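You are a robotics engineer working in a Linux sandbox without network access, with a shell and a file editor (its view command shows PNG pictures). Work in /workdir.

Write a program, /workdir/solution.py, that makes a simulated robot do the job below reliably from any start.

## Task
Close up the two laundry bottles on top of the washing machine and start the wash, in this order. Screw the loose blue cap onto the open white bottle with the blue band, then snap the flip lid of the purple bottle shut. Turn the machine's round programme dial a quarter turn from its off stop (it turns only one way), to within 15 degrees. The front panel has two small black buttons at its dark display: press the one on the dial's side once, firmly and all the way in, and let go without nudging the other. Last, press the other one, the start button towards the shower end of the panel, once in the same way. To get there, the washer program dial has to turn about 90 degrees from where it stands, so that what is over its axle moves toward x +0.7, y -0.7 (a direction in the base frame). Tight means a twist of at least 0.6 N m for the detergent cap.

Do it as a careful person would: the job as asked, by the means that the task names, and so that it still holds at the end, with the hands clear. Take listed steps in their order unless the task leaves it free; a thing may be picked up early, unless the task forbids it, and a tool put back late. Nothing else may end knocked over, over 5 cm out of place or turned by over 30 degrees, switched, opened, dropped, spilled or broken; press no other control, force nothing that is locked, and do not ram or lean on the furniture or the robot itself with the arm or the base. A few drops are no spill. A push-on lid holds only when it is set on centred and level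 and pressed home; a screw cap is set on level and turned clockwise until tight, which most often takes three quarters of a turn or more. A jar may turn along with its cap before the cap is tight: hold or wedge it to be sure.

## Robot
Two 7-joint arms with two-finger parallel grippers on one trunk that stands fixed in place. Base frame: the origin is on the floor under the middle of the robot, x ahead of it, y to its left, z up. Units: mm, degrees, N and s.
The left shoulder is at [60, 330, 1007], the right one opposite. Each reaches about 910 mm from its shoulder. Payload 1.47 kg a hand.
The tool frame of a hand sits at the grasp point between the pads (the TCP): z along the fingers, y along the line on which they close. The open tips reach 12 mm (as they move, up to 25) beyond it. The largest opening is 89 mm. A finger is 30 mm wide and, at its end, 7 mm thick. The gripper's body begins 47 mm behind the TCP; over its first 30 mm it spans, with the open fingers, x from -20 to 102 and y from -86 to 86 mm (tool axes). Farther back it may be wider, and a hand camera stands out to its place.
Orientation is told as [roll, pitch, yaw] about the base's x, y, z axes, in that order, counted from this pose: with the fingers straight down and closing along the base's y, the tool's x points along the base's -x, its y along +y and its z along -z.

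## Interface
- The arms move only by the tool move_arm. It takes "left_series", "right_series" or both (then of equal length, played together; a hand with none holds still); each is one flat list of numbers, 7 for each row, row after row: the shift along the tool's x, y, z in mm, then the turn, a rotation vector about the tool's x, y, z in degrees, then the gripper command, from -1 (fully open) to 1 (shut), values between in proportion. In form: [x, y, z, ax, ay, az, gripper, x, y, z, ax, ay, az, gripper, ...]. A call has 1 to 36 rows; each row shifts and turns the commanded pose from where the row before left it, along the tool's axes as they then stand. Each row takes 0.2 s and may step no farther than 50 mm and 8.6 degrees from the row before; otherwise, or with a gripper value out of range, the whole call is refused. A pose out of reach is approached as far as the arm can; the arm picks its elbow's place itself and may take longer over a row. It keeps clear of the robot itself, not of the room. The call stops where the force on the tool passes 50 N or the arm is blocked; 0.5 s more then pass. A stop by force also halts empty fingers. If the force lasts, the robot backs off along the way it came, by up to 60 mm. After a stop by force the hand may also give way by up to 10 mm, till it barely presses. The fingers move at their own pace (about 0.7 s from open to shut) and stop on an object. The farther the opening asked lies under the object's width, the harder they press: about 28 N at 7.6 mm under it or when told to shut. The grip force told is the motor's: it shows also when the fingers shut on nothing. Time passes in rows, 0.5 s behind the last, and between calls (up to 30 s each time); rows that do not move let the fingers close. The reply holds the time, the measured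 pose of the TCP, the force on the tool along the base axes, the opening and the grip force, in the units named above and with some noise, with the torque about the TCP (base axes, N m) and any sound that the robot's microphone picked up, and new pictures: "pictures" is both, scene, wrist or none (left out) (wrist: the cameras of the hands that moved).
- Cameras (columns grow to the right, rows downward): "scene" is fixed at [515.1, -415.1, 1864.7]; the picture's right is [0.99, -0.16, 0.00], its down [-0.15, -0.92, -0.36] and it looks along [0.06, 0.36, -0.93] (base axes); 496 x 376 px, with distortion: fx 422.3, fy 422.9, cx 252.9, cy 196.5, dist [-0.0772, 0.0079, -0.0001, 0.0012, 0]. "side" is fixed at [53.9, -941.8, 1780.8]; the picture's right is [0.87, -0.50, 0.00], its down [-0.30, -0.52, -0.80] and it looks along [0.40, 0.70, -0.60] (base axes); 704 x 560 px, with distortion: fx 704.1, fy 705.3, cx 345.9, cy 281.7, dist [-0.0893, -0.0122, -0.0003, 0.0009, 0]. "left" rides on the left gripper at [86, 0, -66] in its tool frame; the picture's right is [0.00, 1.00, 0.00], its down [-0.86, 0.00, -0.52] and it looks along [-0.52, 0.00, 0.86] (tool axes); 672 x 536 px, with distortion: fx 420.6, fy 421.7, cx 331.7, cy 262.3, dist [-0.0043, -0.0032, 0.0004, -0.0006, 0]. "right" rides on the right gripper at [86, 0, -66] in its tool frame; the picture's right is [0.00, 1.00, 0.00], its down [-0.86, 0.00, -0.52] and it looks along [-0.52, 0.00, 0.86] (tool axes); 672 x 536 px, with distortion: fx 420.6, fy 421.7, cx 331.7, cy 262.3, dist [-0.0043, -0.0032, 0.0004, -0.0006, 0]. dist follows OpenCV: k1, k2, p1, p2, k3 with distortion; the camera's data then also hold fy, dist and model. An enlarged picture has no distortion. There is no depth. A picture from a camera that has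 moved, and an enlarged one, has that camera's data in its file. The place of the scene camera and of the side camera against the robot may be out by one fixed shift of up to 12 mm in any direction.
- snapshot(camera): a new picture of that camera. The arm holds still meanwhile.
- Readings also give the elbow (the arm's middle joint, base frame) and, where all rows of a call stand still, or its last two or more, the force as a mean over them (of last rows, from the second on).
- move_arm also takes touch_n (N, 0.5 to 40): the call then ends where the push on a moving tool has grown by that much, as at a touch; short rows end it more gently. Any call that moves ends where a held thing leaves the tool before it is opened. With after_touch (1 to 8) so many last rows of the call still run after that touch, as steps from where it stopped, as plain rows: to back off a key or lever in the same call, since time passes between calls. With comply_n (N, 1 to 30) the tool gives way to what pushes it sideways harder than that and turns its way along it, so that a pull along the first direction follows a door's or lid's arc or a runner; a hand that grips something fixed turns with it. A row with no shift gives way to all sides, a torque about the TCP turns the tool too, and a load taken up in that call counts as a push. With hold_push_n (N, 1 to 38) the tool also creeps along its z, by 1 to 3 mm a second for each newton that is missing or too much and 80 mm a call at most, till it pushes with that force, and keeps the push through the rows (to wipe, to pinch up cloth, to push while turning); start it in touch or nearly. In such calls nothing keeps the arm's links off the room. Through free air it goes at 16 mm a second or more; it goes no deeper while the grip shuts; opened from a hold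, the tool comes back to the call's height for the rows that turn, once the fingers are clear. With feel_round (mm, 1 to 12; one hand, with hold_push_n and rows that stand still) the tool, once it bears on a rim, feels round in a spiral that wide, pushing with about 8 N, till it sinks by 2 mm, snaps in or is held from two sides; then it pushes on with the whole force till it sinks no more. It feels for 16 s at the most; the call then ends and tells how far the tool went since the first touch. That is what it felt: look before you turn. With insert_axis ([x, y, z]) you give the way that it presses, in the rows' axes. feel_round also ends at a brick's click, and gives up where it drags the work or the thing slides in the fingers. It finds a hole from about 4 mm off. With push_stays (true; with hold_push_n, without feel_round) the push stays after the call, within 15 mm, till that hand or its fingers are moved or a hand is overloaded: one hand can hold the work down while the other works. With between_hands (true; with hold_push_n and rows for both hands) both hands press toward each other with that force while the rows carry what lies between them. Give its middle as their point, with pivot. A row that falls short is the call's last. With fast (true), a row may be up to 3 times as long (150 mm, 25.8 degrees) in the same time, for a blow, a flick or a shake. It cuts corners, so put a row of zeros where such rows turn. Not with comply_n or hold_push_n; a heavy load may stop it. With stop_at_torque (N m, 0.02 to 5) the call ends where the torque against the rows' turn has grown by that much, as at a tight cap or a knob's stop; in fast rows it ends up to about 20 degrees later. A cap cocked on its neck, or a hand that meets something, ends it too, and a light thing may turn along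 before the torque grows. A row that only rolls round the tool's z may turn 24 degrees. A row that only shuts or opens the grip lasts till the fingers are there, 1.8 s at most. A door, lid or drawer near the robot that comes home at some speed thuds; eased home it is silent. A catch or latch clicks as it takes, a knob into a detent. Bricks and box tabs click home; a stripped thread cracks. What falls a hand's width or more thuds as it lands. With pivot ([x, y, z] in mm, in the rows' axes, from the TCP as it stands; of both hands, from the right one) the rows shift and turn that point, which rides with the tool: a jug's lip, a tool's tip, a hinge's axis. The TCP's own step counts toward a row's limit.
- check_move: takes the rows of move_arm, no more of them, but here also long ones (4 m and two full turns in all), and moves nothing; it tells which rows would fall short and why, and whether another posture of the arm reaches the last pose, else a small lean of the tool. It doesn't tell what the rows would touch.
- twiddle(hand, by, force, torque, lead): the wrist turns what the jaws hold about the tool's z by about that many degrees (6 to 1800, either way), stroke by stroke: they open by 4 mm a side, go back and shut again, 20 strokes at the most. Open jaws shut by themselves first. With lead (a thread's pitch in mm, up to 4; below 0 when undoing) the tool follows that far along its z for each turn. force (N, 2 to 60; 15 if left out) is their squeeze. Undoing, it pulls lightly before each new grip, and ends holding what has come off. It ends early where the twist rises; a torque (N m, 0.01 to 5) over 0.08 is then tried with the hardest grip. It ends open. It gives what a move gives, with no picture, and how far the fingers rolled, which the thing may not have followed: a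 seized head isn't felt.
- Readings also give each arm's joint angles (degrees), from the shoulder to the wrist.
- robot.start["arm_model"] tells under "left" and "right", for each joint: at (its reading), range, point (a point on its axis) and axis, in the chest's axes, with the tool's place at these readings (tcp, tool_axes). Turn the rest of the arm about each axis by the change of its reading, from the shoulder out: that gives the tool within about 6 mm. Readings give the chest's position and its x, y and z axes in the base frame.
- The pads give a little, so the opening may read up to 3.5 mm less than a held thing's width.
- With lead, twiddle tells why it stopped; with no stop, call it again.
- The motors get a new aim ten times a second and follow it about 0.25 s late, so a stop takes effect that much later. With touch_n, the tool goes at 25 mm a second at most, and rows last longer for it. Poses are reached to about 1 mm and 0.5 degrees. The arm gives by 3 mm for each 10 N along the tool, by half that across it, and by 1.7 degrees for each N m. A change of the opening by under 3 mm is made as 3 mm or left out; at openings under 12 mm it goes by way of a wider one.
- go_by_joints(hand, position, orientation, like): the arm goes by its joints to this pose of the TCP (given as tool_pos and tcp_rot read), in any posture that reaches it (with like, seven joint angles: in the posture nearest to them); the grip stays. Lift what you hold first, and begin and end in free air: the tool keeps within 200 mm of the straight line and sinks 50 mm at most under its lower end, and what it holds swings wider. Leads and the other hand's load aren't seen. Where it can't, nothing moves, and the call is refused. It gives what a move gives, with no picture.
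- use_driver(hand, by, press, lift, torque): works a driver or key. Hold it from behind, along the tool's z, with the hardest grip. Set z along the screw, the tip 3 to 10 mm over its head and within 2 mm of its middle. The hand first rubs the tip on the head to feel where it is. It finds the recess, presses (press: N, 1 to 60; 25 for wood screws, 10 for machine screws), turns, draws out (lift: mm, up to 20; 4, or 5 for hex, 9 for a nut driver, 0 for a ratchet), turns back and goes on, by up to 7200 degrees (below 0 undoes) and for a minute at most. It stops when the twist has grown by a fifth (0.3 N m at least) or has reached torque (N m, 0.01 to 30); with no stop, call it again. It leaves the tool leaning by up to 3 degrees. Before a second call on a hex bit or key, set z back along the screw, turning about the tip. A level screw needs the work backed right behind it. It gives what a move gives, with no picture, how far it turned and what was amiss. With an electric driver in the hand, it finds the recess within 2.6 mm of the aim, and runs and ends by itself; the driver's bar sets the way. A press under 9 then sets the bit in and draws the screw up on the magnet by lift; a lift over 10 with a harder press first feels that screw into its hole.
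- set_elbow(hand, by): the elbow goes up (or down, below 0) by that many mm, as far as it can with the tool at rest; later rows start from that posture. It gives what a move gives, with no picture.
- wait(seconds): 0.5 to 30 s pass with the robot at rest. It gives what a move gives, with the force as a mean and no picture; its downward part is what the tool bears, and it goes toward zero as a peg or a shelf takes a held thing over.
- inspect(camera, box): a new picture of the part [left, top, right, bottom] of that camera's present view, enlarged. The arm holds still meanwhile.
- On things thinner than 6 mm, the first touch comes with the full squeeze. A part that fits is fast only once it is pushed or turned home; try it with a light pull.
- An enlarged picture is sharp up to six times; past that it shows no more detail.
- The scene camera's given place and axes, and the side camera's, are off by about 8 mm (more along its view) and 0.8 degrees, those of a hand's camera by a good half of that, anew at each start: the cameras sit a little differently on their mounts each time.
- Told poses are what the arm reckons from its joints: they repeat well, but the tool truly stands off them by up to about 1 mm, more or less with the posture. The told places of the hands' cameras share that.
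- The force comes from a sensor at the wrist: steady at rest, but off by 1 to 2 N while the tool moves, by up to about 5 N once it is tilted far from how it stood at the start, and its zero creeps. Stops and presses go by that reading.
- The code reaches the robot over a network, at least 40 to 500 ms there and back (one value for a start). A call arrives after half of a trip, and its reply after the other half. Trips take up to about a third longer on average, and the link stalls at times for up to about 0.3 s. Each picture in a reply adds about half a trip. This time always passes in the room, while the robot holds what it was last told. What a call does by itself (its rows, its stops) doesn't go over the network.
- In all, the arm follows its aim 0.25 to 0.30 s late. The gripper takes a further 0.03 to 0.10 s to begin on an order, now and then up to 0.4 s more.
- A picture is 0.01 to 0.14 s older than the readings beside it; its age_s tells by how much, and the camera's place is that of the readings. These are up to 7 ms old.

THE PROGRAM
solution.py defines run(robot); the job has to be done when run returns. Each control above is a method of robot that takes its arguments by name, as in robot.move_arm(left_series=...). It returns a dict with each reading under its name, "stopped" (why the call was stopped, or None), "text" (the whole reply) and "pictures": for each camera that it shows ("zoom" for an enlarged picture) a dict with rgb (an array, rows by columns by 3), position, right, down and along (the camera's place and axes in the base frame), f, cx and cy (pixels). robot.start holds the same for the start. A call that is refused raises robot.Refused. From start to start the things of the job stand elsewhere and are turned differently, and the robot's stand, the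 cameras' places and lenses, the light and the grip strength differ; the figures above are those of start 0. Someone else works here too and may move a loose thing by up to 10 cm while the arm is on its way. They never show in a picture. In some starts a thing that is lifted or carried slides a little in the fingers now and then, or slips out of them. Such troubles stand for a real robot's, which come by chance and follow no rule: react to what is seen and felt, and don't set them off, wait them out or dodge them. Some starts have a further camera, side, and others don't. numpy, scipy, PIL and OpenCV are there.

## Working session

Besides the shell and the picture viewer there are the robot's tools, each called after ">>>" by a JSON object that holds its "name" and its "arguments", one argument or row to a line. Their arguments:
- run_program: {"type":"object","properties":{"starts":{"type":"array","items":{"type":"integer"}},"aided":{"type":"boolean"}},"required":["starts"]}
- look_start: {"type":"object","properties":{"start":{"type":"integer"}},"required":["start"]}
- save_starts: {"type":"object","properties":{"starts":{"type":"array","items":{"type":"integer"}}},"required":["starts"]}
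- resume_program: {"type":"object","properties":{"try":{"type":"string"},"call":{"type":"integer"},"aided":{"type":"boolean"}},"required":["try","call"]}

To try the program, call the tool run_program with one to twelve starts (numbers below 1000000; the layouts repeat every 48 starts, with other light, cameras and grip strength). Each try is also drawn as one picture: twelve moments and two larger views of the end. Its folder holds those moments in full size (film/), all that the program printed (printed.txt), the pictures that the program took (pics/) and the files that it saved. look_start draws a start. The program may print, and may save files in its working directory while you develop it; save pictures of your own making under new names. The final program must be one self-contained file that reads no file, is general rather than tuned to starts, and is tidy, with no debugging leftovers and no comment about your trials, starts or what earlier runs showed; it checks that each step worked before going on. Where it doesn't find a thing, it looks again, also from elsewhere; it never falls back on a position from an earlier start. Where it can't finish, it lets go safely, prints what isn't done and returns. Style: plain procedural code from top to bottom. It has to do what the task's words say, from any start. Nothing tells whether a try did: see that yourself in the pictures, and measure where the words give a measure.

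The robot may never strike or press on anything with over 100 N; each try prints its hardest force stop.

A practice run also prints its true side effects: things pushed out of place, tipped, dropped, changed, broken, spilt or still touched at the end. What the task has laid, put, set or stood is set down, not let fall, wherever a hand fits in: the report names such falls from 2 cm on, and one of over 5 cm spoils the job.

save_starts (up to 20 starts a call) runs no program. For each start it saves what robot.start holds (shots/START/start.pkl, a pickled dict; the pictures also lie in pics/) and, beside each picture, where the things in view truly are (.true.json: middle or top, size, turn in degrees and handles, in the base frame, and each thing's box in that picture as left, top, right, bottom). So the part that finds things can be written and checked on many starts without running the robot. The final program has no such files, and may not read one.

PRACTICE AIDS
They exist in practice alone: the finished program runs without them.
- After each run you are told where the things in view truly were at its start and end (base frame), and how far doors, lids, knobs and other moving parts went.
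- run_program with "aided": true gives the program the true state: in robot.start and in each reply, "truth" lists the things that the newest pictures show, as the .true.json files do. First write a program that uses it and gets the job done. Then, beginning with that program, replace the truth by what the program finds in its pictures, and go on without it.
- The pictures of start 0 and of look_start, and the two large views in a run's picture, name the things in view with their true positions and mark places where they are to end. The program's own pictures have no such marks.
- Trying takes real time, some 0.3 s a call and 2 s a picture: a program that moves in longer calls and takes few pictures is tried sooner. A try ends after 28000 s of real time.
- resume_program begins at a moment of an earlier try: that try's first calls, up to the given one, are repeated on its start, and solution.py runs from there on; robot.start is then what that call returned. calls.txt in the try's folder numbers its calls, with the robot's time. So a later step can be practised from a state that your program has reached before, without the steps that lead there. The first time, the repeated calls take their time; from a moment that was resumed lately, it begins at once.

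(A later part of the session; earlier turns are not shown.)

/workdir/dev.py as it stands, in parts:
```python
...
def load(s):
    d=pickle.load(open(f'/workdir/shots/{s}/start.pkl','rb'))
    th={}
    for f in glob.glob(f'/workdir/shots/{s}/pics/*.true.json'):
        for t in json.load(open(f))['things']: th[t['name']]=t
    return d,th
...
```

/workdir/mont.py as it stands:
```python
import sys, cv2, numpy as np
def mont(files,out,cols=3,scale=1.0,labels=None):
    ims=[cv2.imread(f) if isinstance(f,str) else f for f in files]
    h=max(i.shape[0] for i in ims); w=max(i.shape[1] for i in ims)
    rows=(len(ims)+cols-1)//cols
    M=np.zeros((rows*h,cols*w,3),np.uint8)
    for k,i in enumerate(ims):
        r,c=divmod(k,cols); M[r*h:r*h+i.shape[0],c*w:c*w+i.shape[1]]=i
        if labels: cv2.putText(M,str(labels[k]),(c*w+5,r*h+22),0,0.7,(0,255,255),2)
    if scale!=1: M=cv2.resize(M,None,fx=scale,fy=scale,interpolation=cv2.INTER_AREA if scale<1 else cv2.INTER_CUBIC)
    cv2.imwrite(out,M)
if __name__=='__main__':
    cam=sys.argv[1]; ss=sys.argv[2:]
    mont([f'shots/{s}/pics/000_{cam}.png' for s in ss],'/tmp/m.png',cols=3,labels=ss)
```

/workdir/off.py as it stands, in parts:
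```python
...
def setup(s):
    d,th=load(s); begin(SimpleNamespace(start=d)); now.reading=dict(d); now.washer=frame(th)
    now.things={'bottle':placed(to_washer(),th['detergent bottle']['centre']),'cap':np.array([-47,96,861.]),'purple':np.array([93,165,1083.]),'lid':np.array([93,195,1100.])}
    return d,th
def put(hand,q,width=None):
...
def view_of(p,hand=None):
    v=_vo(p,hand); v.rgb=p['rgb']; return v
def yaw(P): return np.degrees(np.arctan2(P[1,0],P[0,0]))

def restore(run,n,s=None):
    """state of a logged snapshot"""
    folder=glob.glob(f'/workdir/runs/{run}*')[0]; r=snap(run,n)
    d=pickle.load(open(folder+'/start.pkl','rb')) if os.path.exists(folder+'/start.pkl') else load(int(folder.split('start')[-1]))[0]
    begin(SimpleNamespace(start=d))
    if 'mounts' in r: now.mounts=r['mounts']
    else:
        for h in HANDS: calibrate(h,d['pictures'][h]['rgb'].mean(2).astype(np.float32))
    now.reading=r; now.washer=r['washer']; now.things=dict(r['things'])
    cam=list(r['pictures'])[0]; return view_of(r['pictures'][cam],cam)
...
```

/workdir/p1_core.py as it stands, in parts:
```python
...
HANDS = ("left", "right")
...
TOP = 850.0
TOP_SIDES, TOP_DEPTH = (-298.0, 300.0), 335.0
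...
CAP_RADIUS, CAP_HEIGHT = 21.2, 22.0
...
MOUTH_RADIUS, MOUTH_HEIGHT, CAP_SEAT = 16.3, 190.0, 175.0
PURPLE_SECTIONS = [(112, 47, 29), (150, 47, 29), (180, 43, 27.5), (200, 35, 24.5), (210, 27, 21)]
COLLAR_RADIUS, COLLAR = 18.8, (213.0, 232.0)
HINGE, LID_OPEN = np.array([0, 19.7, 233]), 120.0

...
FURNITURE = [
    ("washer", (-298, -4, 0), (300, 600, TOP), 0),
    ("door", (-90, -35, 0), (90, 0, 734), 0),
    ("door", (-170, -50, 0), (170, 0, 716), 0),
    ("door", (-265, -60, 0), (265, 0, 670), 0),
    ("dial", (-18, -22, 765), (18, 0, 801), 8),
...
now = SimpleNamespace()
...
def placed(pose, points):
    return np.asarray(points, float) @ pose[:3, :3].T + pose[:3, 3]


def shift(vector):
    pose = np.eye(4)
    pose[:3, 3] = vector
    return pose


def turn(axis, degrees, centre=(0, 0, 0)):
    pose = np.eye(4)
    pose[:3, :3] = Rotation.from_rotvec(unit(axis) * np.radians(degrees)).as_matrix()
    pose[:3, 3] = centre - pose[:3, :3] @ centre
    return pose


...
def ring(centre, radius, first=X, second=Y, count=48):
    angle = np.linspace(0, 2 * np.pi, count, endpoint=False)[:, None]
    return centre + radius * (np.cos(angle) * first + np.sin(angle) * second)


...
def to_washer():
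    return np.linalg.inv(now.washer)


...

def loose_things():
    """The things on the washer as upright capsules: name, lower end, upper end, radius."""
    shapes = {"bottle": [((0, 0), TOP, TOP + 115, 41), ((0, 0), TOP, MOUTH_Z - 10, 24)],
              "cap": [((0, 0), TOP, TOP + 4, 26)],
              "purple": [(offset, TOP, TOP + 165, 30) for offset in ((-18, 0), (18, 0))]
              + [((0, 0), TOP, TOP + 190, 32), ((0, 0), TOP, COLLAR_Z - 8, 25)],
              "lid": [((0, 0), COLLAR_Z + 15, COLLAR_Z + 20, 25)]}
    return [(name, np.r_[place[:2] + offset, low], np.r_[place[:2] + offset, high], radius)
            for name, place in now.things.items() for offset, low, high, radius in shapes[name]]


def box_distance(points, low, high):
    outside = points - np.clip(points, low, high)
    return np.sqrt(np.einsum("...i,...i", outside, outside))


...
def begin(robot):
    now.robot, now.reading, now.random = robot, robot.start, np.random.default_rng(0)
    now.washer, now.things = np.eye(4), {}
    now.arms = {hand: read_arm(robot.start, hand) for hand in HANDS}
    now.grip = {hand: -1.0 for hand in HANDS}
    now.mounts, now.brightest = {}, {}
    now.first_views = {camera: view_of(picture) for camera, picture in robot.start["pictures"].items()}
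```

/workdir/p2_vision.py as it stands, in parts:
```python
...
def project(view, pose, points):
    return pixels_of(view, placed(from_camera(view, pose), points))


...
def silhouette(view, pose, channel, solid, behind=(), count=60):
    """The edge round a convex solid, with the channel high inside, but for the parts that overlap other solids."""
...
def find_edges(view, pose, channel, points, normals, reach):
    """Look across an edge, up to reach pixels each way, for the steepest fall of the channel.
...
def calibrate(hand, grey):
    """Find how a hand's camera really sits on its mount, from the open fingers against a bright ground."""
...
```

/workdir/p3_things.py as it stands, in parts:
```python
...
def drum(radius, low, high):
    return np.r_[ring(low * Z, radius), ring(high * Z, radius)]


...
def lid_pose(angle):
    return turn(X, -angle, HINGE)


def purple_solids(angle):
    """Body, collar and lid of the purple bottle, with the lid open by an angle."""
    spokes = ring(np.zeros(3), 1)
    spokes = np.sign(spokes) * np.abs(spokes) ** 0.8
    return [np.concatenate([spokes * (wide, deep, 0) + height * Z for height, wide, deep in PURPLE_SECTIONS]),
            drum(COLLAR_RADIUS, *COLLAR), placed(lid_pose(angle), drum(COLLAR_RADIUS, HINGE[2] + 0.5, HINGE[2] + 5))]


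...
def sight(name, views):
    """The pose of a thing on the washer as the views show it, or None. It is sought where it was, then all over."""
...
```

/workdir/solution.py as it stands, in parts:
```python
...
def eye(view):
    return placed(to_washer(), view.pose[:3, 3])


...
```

View /tmp/m.png

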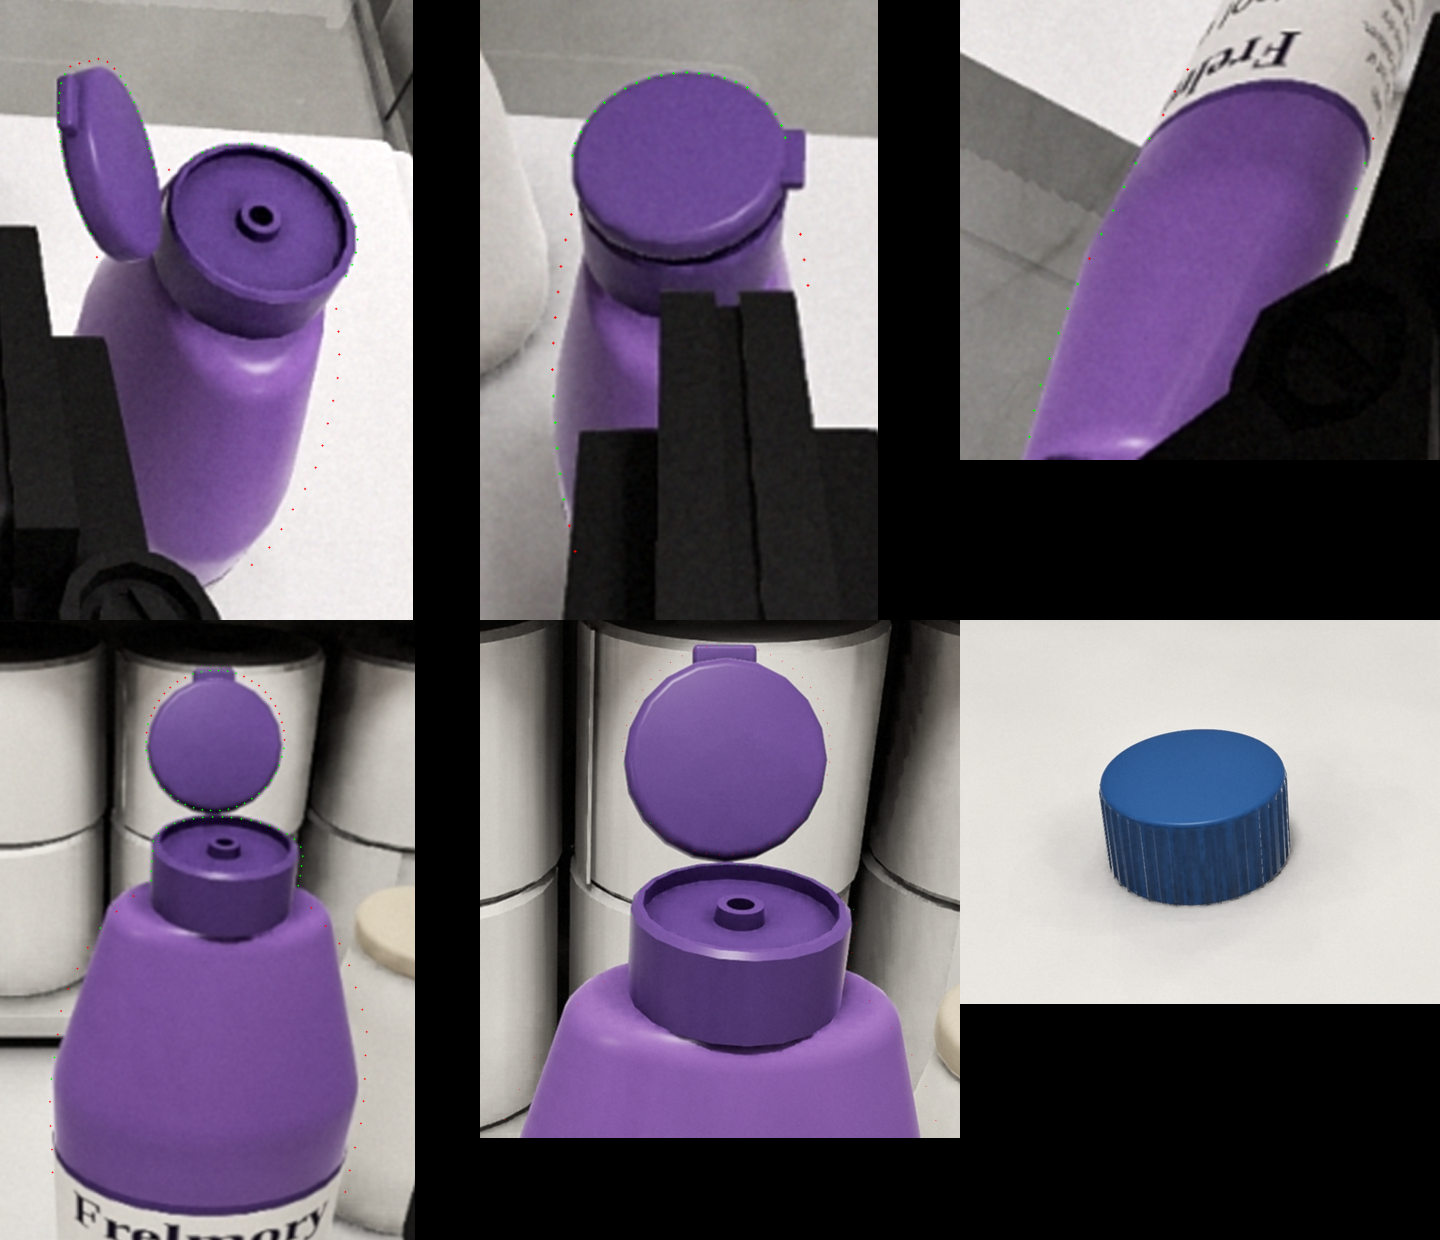

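```bash
cd /workdir && export OMP_NUM_THREADS=1 OPENBLAS_NUM_THREADS=1 && cat > t21.py <<'EOF'
from off import *
from scipy.optimize import minimize
np.set_printoptions(precision=2)
views=[]
def add(v,ang): views.append((v,now.washer.copy(),ang))
add(restore('012',13),120); add(restore('012',48),6); add(restore('011',18),120); add(restore('013',31),0)
d,th=setup(0); pic=lambda n:list(pickle.load(open(f'runs/004_start0/{n}.pkl','rb'))['pictures'].values())[0]
calibrate('right',np.max([pic(n)['rgb'].mean(2) for n in ('a1','a7','a9')],0).astype(np.float32))
now.reading['right_joint angles']=[0,0,0,10,0,0,0]
for n in ('a9','a10','a1','a7'): add(view_of(pic(n),'right'),120)
for s in (21,22,25,31,1,2,5):
    d,th=setup(s)
    for h in HANDS:
        if calibrate(h,d['pictures'][h]['rgb'].mean(2).astype(np.float32))>0.8: add(view_of(d['pictures'][h],h),120)
p0=np.array([45,28,148,28,20,208,.9,18.5,213,232,18,.5,5,0,19.7])
def solids(p,ang):
    sp=ring(np.zeros(3),1); sp=np.sign(sp)*np.abs(sp)**p[6]
    body=np.concatenate([sp*(a,b,0)+z*Z for z,a,b in ((112,p[0],p[1]),(p[2],p[0],p[1]),(p[5],p[3],p[4]))])
    return body,drum(p[7],p[8],p[9]),placed(turn(X,-ang,np.array([0,p[14],233])),drum(p[10],233+p[11],233+p[12])+p[13]*Y)
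P=shift((93.3,166,850)); offs=np.zeros((len(views),3)); p=p0.copy()
for it,reach in enumerate((8,5,3,3,2.5,2.5)):
    data=[]
    for k,(v,W,ang) in enumerate(views):
        now.washer=W; S=solids(p,ang); pose=shift(offs[k])@P
        for j in range(3):
            ch,pts,n=silhouette(v,pose,'purple',S[j],[S[i] for i in range(3) if i!=j],50)
            keep=pts[:,2]>114; pts,n=pts[keep],n[keep]
            if len(pts)<2: continue
            pts,n,px,ok=find_edges(v,pose,ch,pts,n,reach*v.focal[0]/420 if v.focal[0]>500 else reach)
            if ok.sum(): data.append((k,j,n[ok],px[ok]))
    def res(x):
        q=x[:len(p0)]; o=x[len(p0):].reshape(-1,3); out=[]
        for k,j,n,px in data:
            v,W,ang=views[k]; now.washer=W; pr=project(v,shift(o[k])@P,solids(q,ang)[j])
            out.append(((pr@n.T).max(0)-(px*n).sum(1))*(420/v.focal[0]))
        return np.r_[np.concatenate(out)/0.5,o.ravel()/1.0,(q-p0)/np.array([5,5,10,5,5,5,.3,2,5,2,2,2,2,2,1])]
    r=least_squares(res,np.r_[p,offs.ravel()],loss='soft_l1',max_nfev=15); p=r.x[:len(p0)]; offs=r.x[len(p0):].reshape(-1,3)
    print(p,len(r.fun),np.median(np.abs(r.fun))*.5)
print(offs[:8].T)
EOF
time python t21.py
```

```text
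[ 45.81  27.66 152.11  29.78  17.84 211.36   0.95  18.34 213.63 230.69  18.17   2.83   8.24  -1.2   17.55] 754 0.30966211561584067
[ 46.08  28.42 153.91  29.58  18.07 212.7    1.01  18.45 213.25 231.35  18.34   1.81   7.04  -0.63  18.31] 743 0.27897501718434053
[ 45.94  28.21 154.96  29.54  18.05 212.46   0.99  18.54 212.96 231.05  18.3    2.24   7.51  -0.89  17.96] 723 0.26134789989186635
[ 46.02  28.37 155.37  29.48  18.12 212.63   1.01  18.49 213.07 231.12  18.29   2.11   7.37  -0.74  18.08] 728 0.26404519172687363
[ 45.96  28.2  155.79  29.5   18.06 212.51   1.    18.54 213.   231.06  18.28   2.19   7.47  -0.86  17.97] 721 0.26127149984368886
[ 45.94  28.49 155.04  29.57  18.05 212.66   1.01  18.48 213.04 231.24  18.28   1.95   7.21  -0.67  18.19] 726 0.2553835523015734
[[-0.97 -1.57 -0.8  -1.78  0.93  1.09 -0.   -0.1 ]
 [ 1.94  2.49 -0.69  2.61 -0.87 -0.86  0.   -2.82]
 [-0.3  -0.53  0.68 -0.58 -0.9  -0.97 -0.   -3.04]]
real	0m43.413s
user	0m37.832s
sys	0m0.415s
```

```bash
cd /workdir && export OMP_NUM_THREADS=1 OPENBLAS_NUM_THREADS=1 && python - <<'EOF'
s=open('p1_core.py').read()
s=s.replace("[(112, 47, 29), (150, 47, 29), (180, 43, 27.5), (200, 35, 24.5), (210, 27, 21)]","[(112, 46, 28.4), (155, 46, 28.4), (212.5, 29.5, 18)]")
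s=s.replace("18.8, (213.0, 232.0)","18.4, (213.0, 231.0)").replace("HINGE, LID_OPEN = np.array([0, 19.7, 233]), 120.0","HINGE, LID, LID_OPEN = np.array([0, 18.8, 233]), (234.7, 240.0), 120.0")
a=s.index("def loose_things"); b=s.index("def box_distance")
s=s[:a]+'''def loose_things():
    """The things on the washer in the form of FURNITURE. Till all are found, the whole top counts as taken."""
    cap_top = MOUTH_HEIGHT if now.cap_height is None else now.cap_height + CAP_HEIGHT
    lid = placed(lid_pose(now.lid_angle), LID[0] * Z)
    capsules = {"bottle": [((0, 0, 0), 115, 41), ((0, 0, 0), cap_top - 10, 24)], "cap": [((0, 0, 0), 4, 26)],
                "purple": [((-18, 0, 0), 165, 30), ((18, 0, 0), 165, 30), ((0, 0, 0), 190, 32), (lid, 0, 24)]}
    boxes = [(name, placed(pose, foot), placed(pose, foot) + length * Z, radius)
             for name, pose in now.things.items() for foot, length, radius in capsules[name]]
    if not {"bottle", "purple"} <= set(now.things):
        boxes.append(("unknown", (TOP_SIDES[0], 0, TOP), (TOP_SIDES[1], TOP_DEPTH, TOP + 280), 0))
    return boxes


'''+s[b:]
s=s.replace("now.washer, now.things = np.eye(4), {}","now.washer, now.things, now.cap_height, now.lid_angle = np.eye(4), {}, None, LID_OPEN")
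open('p1_core.py','w').write(s)
s=open('p3_things.py').read()
s=s.replace("    spokes = np.sign(spokes) * np.abs(spokes) ** 0.8\n","").replace("drum(COLLAR_RADIUS, HINGE[2] + 0.5, HINGE[2] + 5)","drum(COLLAR_RADIUS, *LID)")
open('p3_things.py','w').write(s)
s=open('off.py').read()
a=s.index("    now.things={'bottle':placed"); b=s.index("    return d,th")
s=s[:a]+"    now.things={'bottle':shift(np.r_[placed(to_washer(),th['detergent bottle']['centre'])[:2],850]),'cap':shift([-46.7,96.2,850.]),'purple':shift([93.3,166,850.])}\n"+s[b:]
s=s.replace("now.things=dict(r['things'])","now.things={k:p for k,p in r['things'].items() if np.shape(p)==(4,4)}; now.cap_height=r.get('cap_height'); now.lid_angle=r.get('lid_angle',120)")
open('off.py','w').write(s)
EOF
cat > t22.py <<'EOF'
from off import *
for s in range(int(sys.argv[1]),int(sys.argv[2])):
    d,th=setup(s); T=dict(now.things); now.things={}
    cal=[round(calibrate(h,d['pictures'][h]['rgb'].mean(2).astype(np.float32)),2) for h in HANDS]
    views=[view_of(d['pictures'][h],h) for h in HANDS]; out=f'{s} {cal}'
    for name in T:
        t=time.process_time(); p=sight(name,views); 
        out+=f' | {name} {now.met:.2f} '+('none' if p is None else f'{(p-T[name])[:2,3]}'+(f' {yaw(p):.0f}' if name=='purple' else ''))+f' {time.process_time()-t:.1f}s'
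    print(out)
EOF
(python t22.py 0 24 > /tmp/a.txt &  python t22.py 24 48 > /tmp/b.txt; wait); cat /tmp/a.txt /tmp/b.txt
```

```text
0 [np.float64(0.94), np.float64(1.0)] | bottle 0.57 [0.3 0.7] 0.5s | cap 0.66 [-1.1 -0.5] 0.2s | purple 0.39 none 0.5s
1 [np.float64(0.88), np.float64(1.0)] | bottle 0.62 [-0.6  0.9] 0.7s | cap 0.62 [-0.8  0.3] 0.2s | purple 0.75 [8.2 4. ] 179 0.5s
2 [np.float64(0.96), np.float64(0.99)] | bottle 0.75 [ 0.4 -1.1] 0.6s | cap 0.66 [ 0.9 -0.4] 0.2s | purple 0.49 none 0.4s
3 [np.float64(0.37), np.float64(0.99)] | bottle 0.25 none 0.6s | cap 1.00 [-2.9 -2.5] 0.2s | purple 0.30 none 0.4s
4 [np.float64(0.93), np.float64(1.0)] | bottle 0.69 [1.9 2.2] 0.5s | cap 0.91 [2.6 2.1] 0.1s | purple 0.25 none 0.6s
5 [np.float64(1.0), np.float64(1.0)] | bottle 0.77 [1.5 0.2] 0.4s | cap 0.64 [6.4 3. ] 0.2s | purple 0.30 none 0.5s
6 [np.float64(0.65), np.float64(0.9)] | bottle 0.77 [0.7 0.1] 0.5s | cap 0.62 [-2.4 -0.5] 0.2s | purple 0.73 [ 2.1 -0.3] -179 0.6s
7 [np.float64(1.0), np.float64(0.87)] | bottle 0.23 none 0.6s | cap 0.76 [1.2 3.1] 0.1s | purple 0.46 none 0.5s
8 [np.float64(1.0), np.float64(0.99)] | bottle 0.67 [ 0.5 -4.9] 0.6s | cap 0.32 none 0.2s | purple 0.55 none 0.5s
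9 [np.float64(0.45), np.float64(1.0)] | bottle 0.61 [-4.8  5.3] 0.5s | cap 0.66 [-2.3  3.5] 0.2s | purple 0.79 [-1.9  4.3] -1 0.6s
10 [np.float64(0.8), np.float64(0.98)] | bottle 0.80 [1.2 1. ] 0.5s | cap 0.89 [2.  0.9] 0.2s | purple 0.82 [2.8 0.4] -0 0.6s
11 [np.float64(0.89), np.float64(0.9)] | bottle 0.48 none 0.6s | cap 0.66 [-1.2  3.3] 0.2s | purple 0.64 [-0.6  3.8] -1 0.5s
12 [np.float64(0.95), np.float64(1.0)] | bottle 0.85 [-3.6 -1.9] 0.7s | cap 0.73 [-1.6 -0.9] 0.2s | purple 0.49 none 0.5s
13 [np.float64(0.85), np.float64(0.99)] | bottle 0.92 [ 0.3 -1.3] 0.6s | cap 1.00 [ 0.4 -0.3] 0.2s | purple 0.96 [-0.1 -0.7] -0 0.4s
14 [np.float64(0.85), np.float64(0.99)] | bottle 0.55 none 0.6s | cap 0.68 [-0.1  0.2] 0.2s | purple 0.92 [-4.6 -1.2] -5 0.5s
15 [np.float64(1.0), np.float64(1.0)] | bottle 0.95 [6.7 2.8] 0.6s | cap 1.00 [8.1 2.7] 0.1s | purple 0.53 none 0.5s
16 [np.float64(0.96), np.float64(0.97)] | bottle 0.79 [-0.7  1.2] 0.5s | cap 0.82 [-0.3  2.3] 0.2s | purple 0.48 none 0.5s
17 [np.float64(0.82), np.float64(0.99)] | bottle 0.63 [5.6 6.4] 0.6s | cap 0.62 [0.7 2.7] 0.2s | purple 0.51 none 0.5s
18 [np.float64(1.0), np.float64(0.9)] | bottle 0.75 [2.2 2.6] 0.5s | cap 0.30 none 0.2s | purple 0.23 none 0.5s
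19 [np.float64(1.0), np.float64(0.98)] | bottle 0.69 [5.9 1. ] 0.7s | cap 0.86 [-1.6  2.4] 0.2s | purple 0.34 none 0.5s
20 [np.float64(0.93), np.float64(0.99)] | bottle 0.68 [-0.1  5.8] 0.6s | cap 0.69 [1.2 0.7] 0.2s | purple 0.87 [-8.2 -6. ] -1 0.6s
21 [np.float64(1.0), np.float64(0.92)] | bottle 0.81 [ 2.4 -0. ] 0.5s | cap 1.00 [4.  0.6] 0.2s | purple 0.55 none 0.5s
22 [np.float64(0.91), np.float64(0.9)] | bottle 0.95 [ 3.  -3.3] 0.6s | cap 1.00 [371.9  68.7] 0.2s | purple 0.47 none 0.5s
23 [np.float64(0.97), np.float64(0.92)] | bottle 0.71 [-3.  -3.9] 0.6s | cap 0.70 [0.8 0.7] 0.2s | purple 0.51 none 0.5s
24 [np.float64(0.88), np.float64(0.98)] | bottle 0.43 none 0.7s | cap 0.71 [0.2 1.2] 0.2s | purple 1.00 [1.2 1.2] -1 0.6s
25 [np.float64(1.0), np.float64(0.95)] | bottle 0.61 [1.5 0.2] 0.5s | cap 0.82 [0.6 0.8] 0.2s | purple 1.00 [2.4 0.4] -0 0.5s
26 [np.float64(1.0), np.float64(0.99)] | bottle 0.98 [3.5 1.7] 0.5s | cap 0.21 none 0.2s | purple 0.27 none 0.5s
27 [np.float64(0.88), np.float64(0.99)] | bottle 0.66 [-0.6 -5.1] 0.6s | cap 0.93 [-0.7 -3.9] 0.2s | purple 0.82 [-1.2 -6.5] 1 0.5s
28 [np.float64(1.0), np.float64(0.99)] | bottle 0.47 none 0.6s | cap 0.30 none 0.2s | purple 0.29 none 0.5s
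29 [np.float64(0.89), np.float64(1.0)] | bottle 0.83 [ 1.1 -6.5] 0.5s | cap 1.00 [ 2.1 -4.9] 0.2s | purple 0.68 [ -2.5 -16.5] 140 0.5s
30 [np.float64(1.0), np.float64(1.0)] | bottle 0.81 [3.1 1.9] 0.5s | cap 1.00 [-0.3 -2.3] 0.2s | purple 0.61 [ -9.9 -24.6] 147 0.5s
31 [np.float64(0.44), np.float64(0.86)] | bottle 0.51 none 0.5s | cap 0.27 none 0.2s | purple 0.90 [14.2  0.3] 1 0.5s
32 [np.float64(0.37), np.float64(0.56)] | bottle 0.79 [1.2 0.2] 0.6s | cap 0.56 [ 3.4 -4.3] 0.2s | purple 0.39 none 0.4s
33 [np.float64(0.92), np.float64(1.0)] | bottle 0.88 [2.4 0.5] 0.5s | cap 0.64 [-4.6 -2. ] 0.2s | purple 0.58 [-11.3  -6. ] -2 0.5s
34 [np.float64(0.85), np.float64(0.99)] | bottle 0.76 [-0.2  0.5] 0.5s | cap 1.00 [-1.4  0.6] 0.2s | purple 0.53 none 0.5s
35 [np.float64(0.27), np.float64(0.62)] | bottle 0.52 none 0.5s | cap 0.58 [-0.4  2.5] 0.2s | purple 0.80 [-4.1 -2.5] 0 0.5s
36 [np.float64(0.91), np.float64(1.0)] | bottle 0.63 [1.  2.2] 0.5s | cap 0.69 [1.5 1.8] 0.2s | purple 0.55 [-14.9  -7. ] -128 0.5s
37 [np.float64(0.4), np.float64(0.88)] | bottle 0.82 [ 6.8 -2.2] 0.6s | cap 0.67 [ 6.7 -5.3] 0.2s | purple 0.74 [7.  1.9] -1 0.7s
38 [np.float64(0.81), np.float64(0.99)] | bottle 0.46 none 0.6s | cap 0.72 [2.2 1.6] 0.2s | purple 0.75 [3.8 1.9] 0 0.5s
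39 [np.float64(0.75), np.float64(0.88)] | bottle 0.53 none 0.6s | cap 0.68 [-0.9 -2.2] 0.2s | purple 0.80 [-1.8 -2.3] 0 0.5s
40 [np.float64(1.0), np.float64(0.45)] | bottle 0.90 [ 0.3 -3.1] 0.5s | cap 0.58 [2.5 6.5] 0.2s | purple 0.92 [ 0.3 -3.8] 1 0.5s
41 [np.float64(0.89), np.float64(1.0)] | bottle 0.62 [-0.4 -9.5] 0.5s | cap 0.82 [-2.9 -8.2] 0.2s | purple 0.54 none 0.5s
42 [np.float64(0.91), np.float64(0.42)] | bottle 0.51 none 0.8s | cap 0.62 [-1.3 -1. ] 0.2s | purple 0.33 none 0.6s
43 [np.float64(0.9), np.float64(1.0)] | bottle 0.56 [-0.1 -2.1] 0.7s | cap 0.99 [-0.4 -1.5] 0.2s | purple 0.88 [-0.9 -1.4] 0 0.6s
44 [np.float64(0.89), np.float64(1.0)] | bottle 0.83 [ 0.7 -1.2] 0.6s | cap 0.99 [ 2.  -0.3] 0.2s | purple 0.93 [ 2.5 -0.4] 0 0.4s
45 [np.float64(0.79), np.float64(0.85)] | bottle 0.95 [9.  3.9] 0.6s | cap 0.59 [ 0.1 -8.9] 0.2s | purple 0.45 none 0.5s
46 [np.float64(0.32), np.float64(0.99)] | bottle 0.60 [-10.7  -8. ] 0.6s | cap 0.57 [5.7 2.9] 0.3s | purple 0.38 none 0.5s
47 [np.float64(0.9), np.float64(0.4)] | bottle 0.82 [ 0.6 -0.4] 0.7s | cap 0.68 [0.9 0.2] 0.2s | purple 0.46 none 0.5s
```

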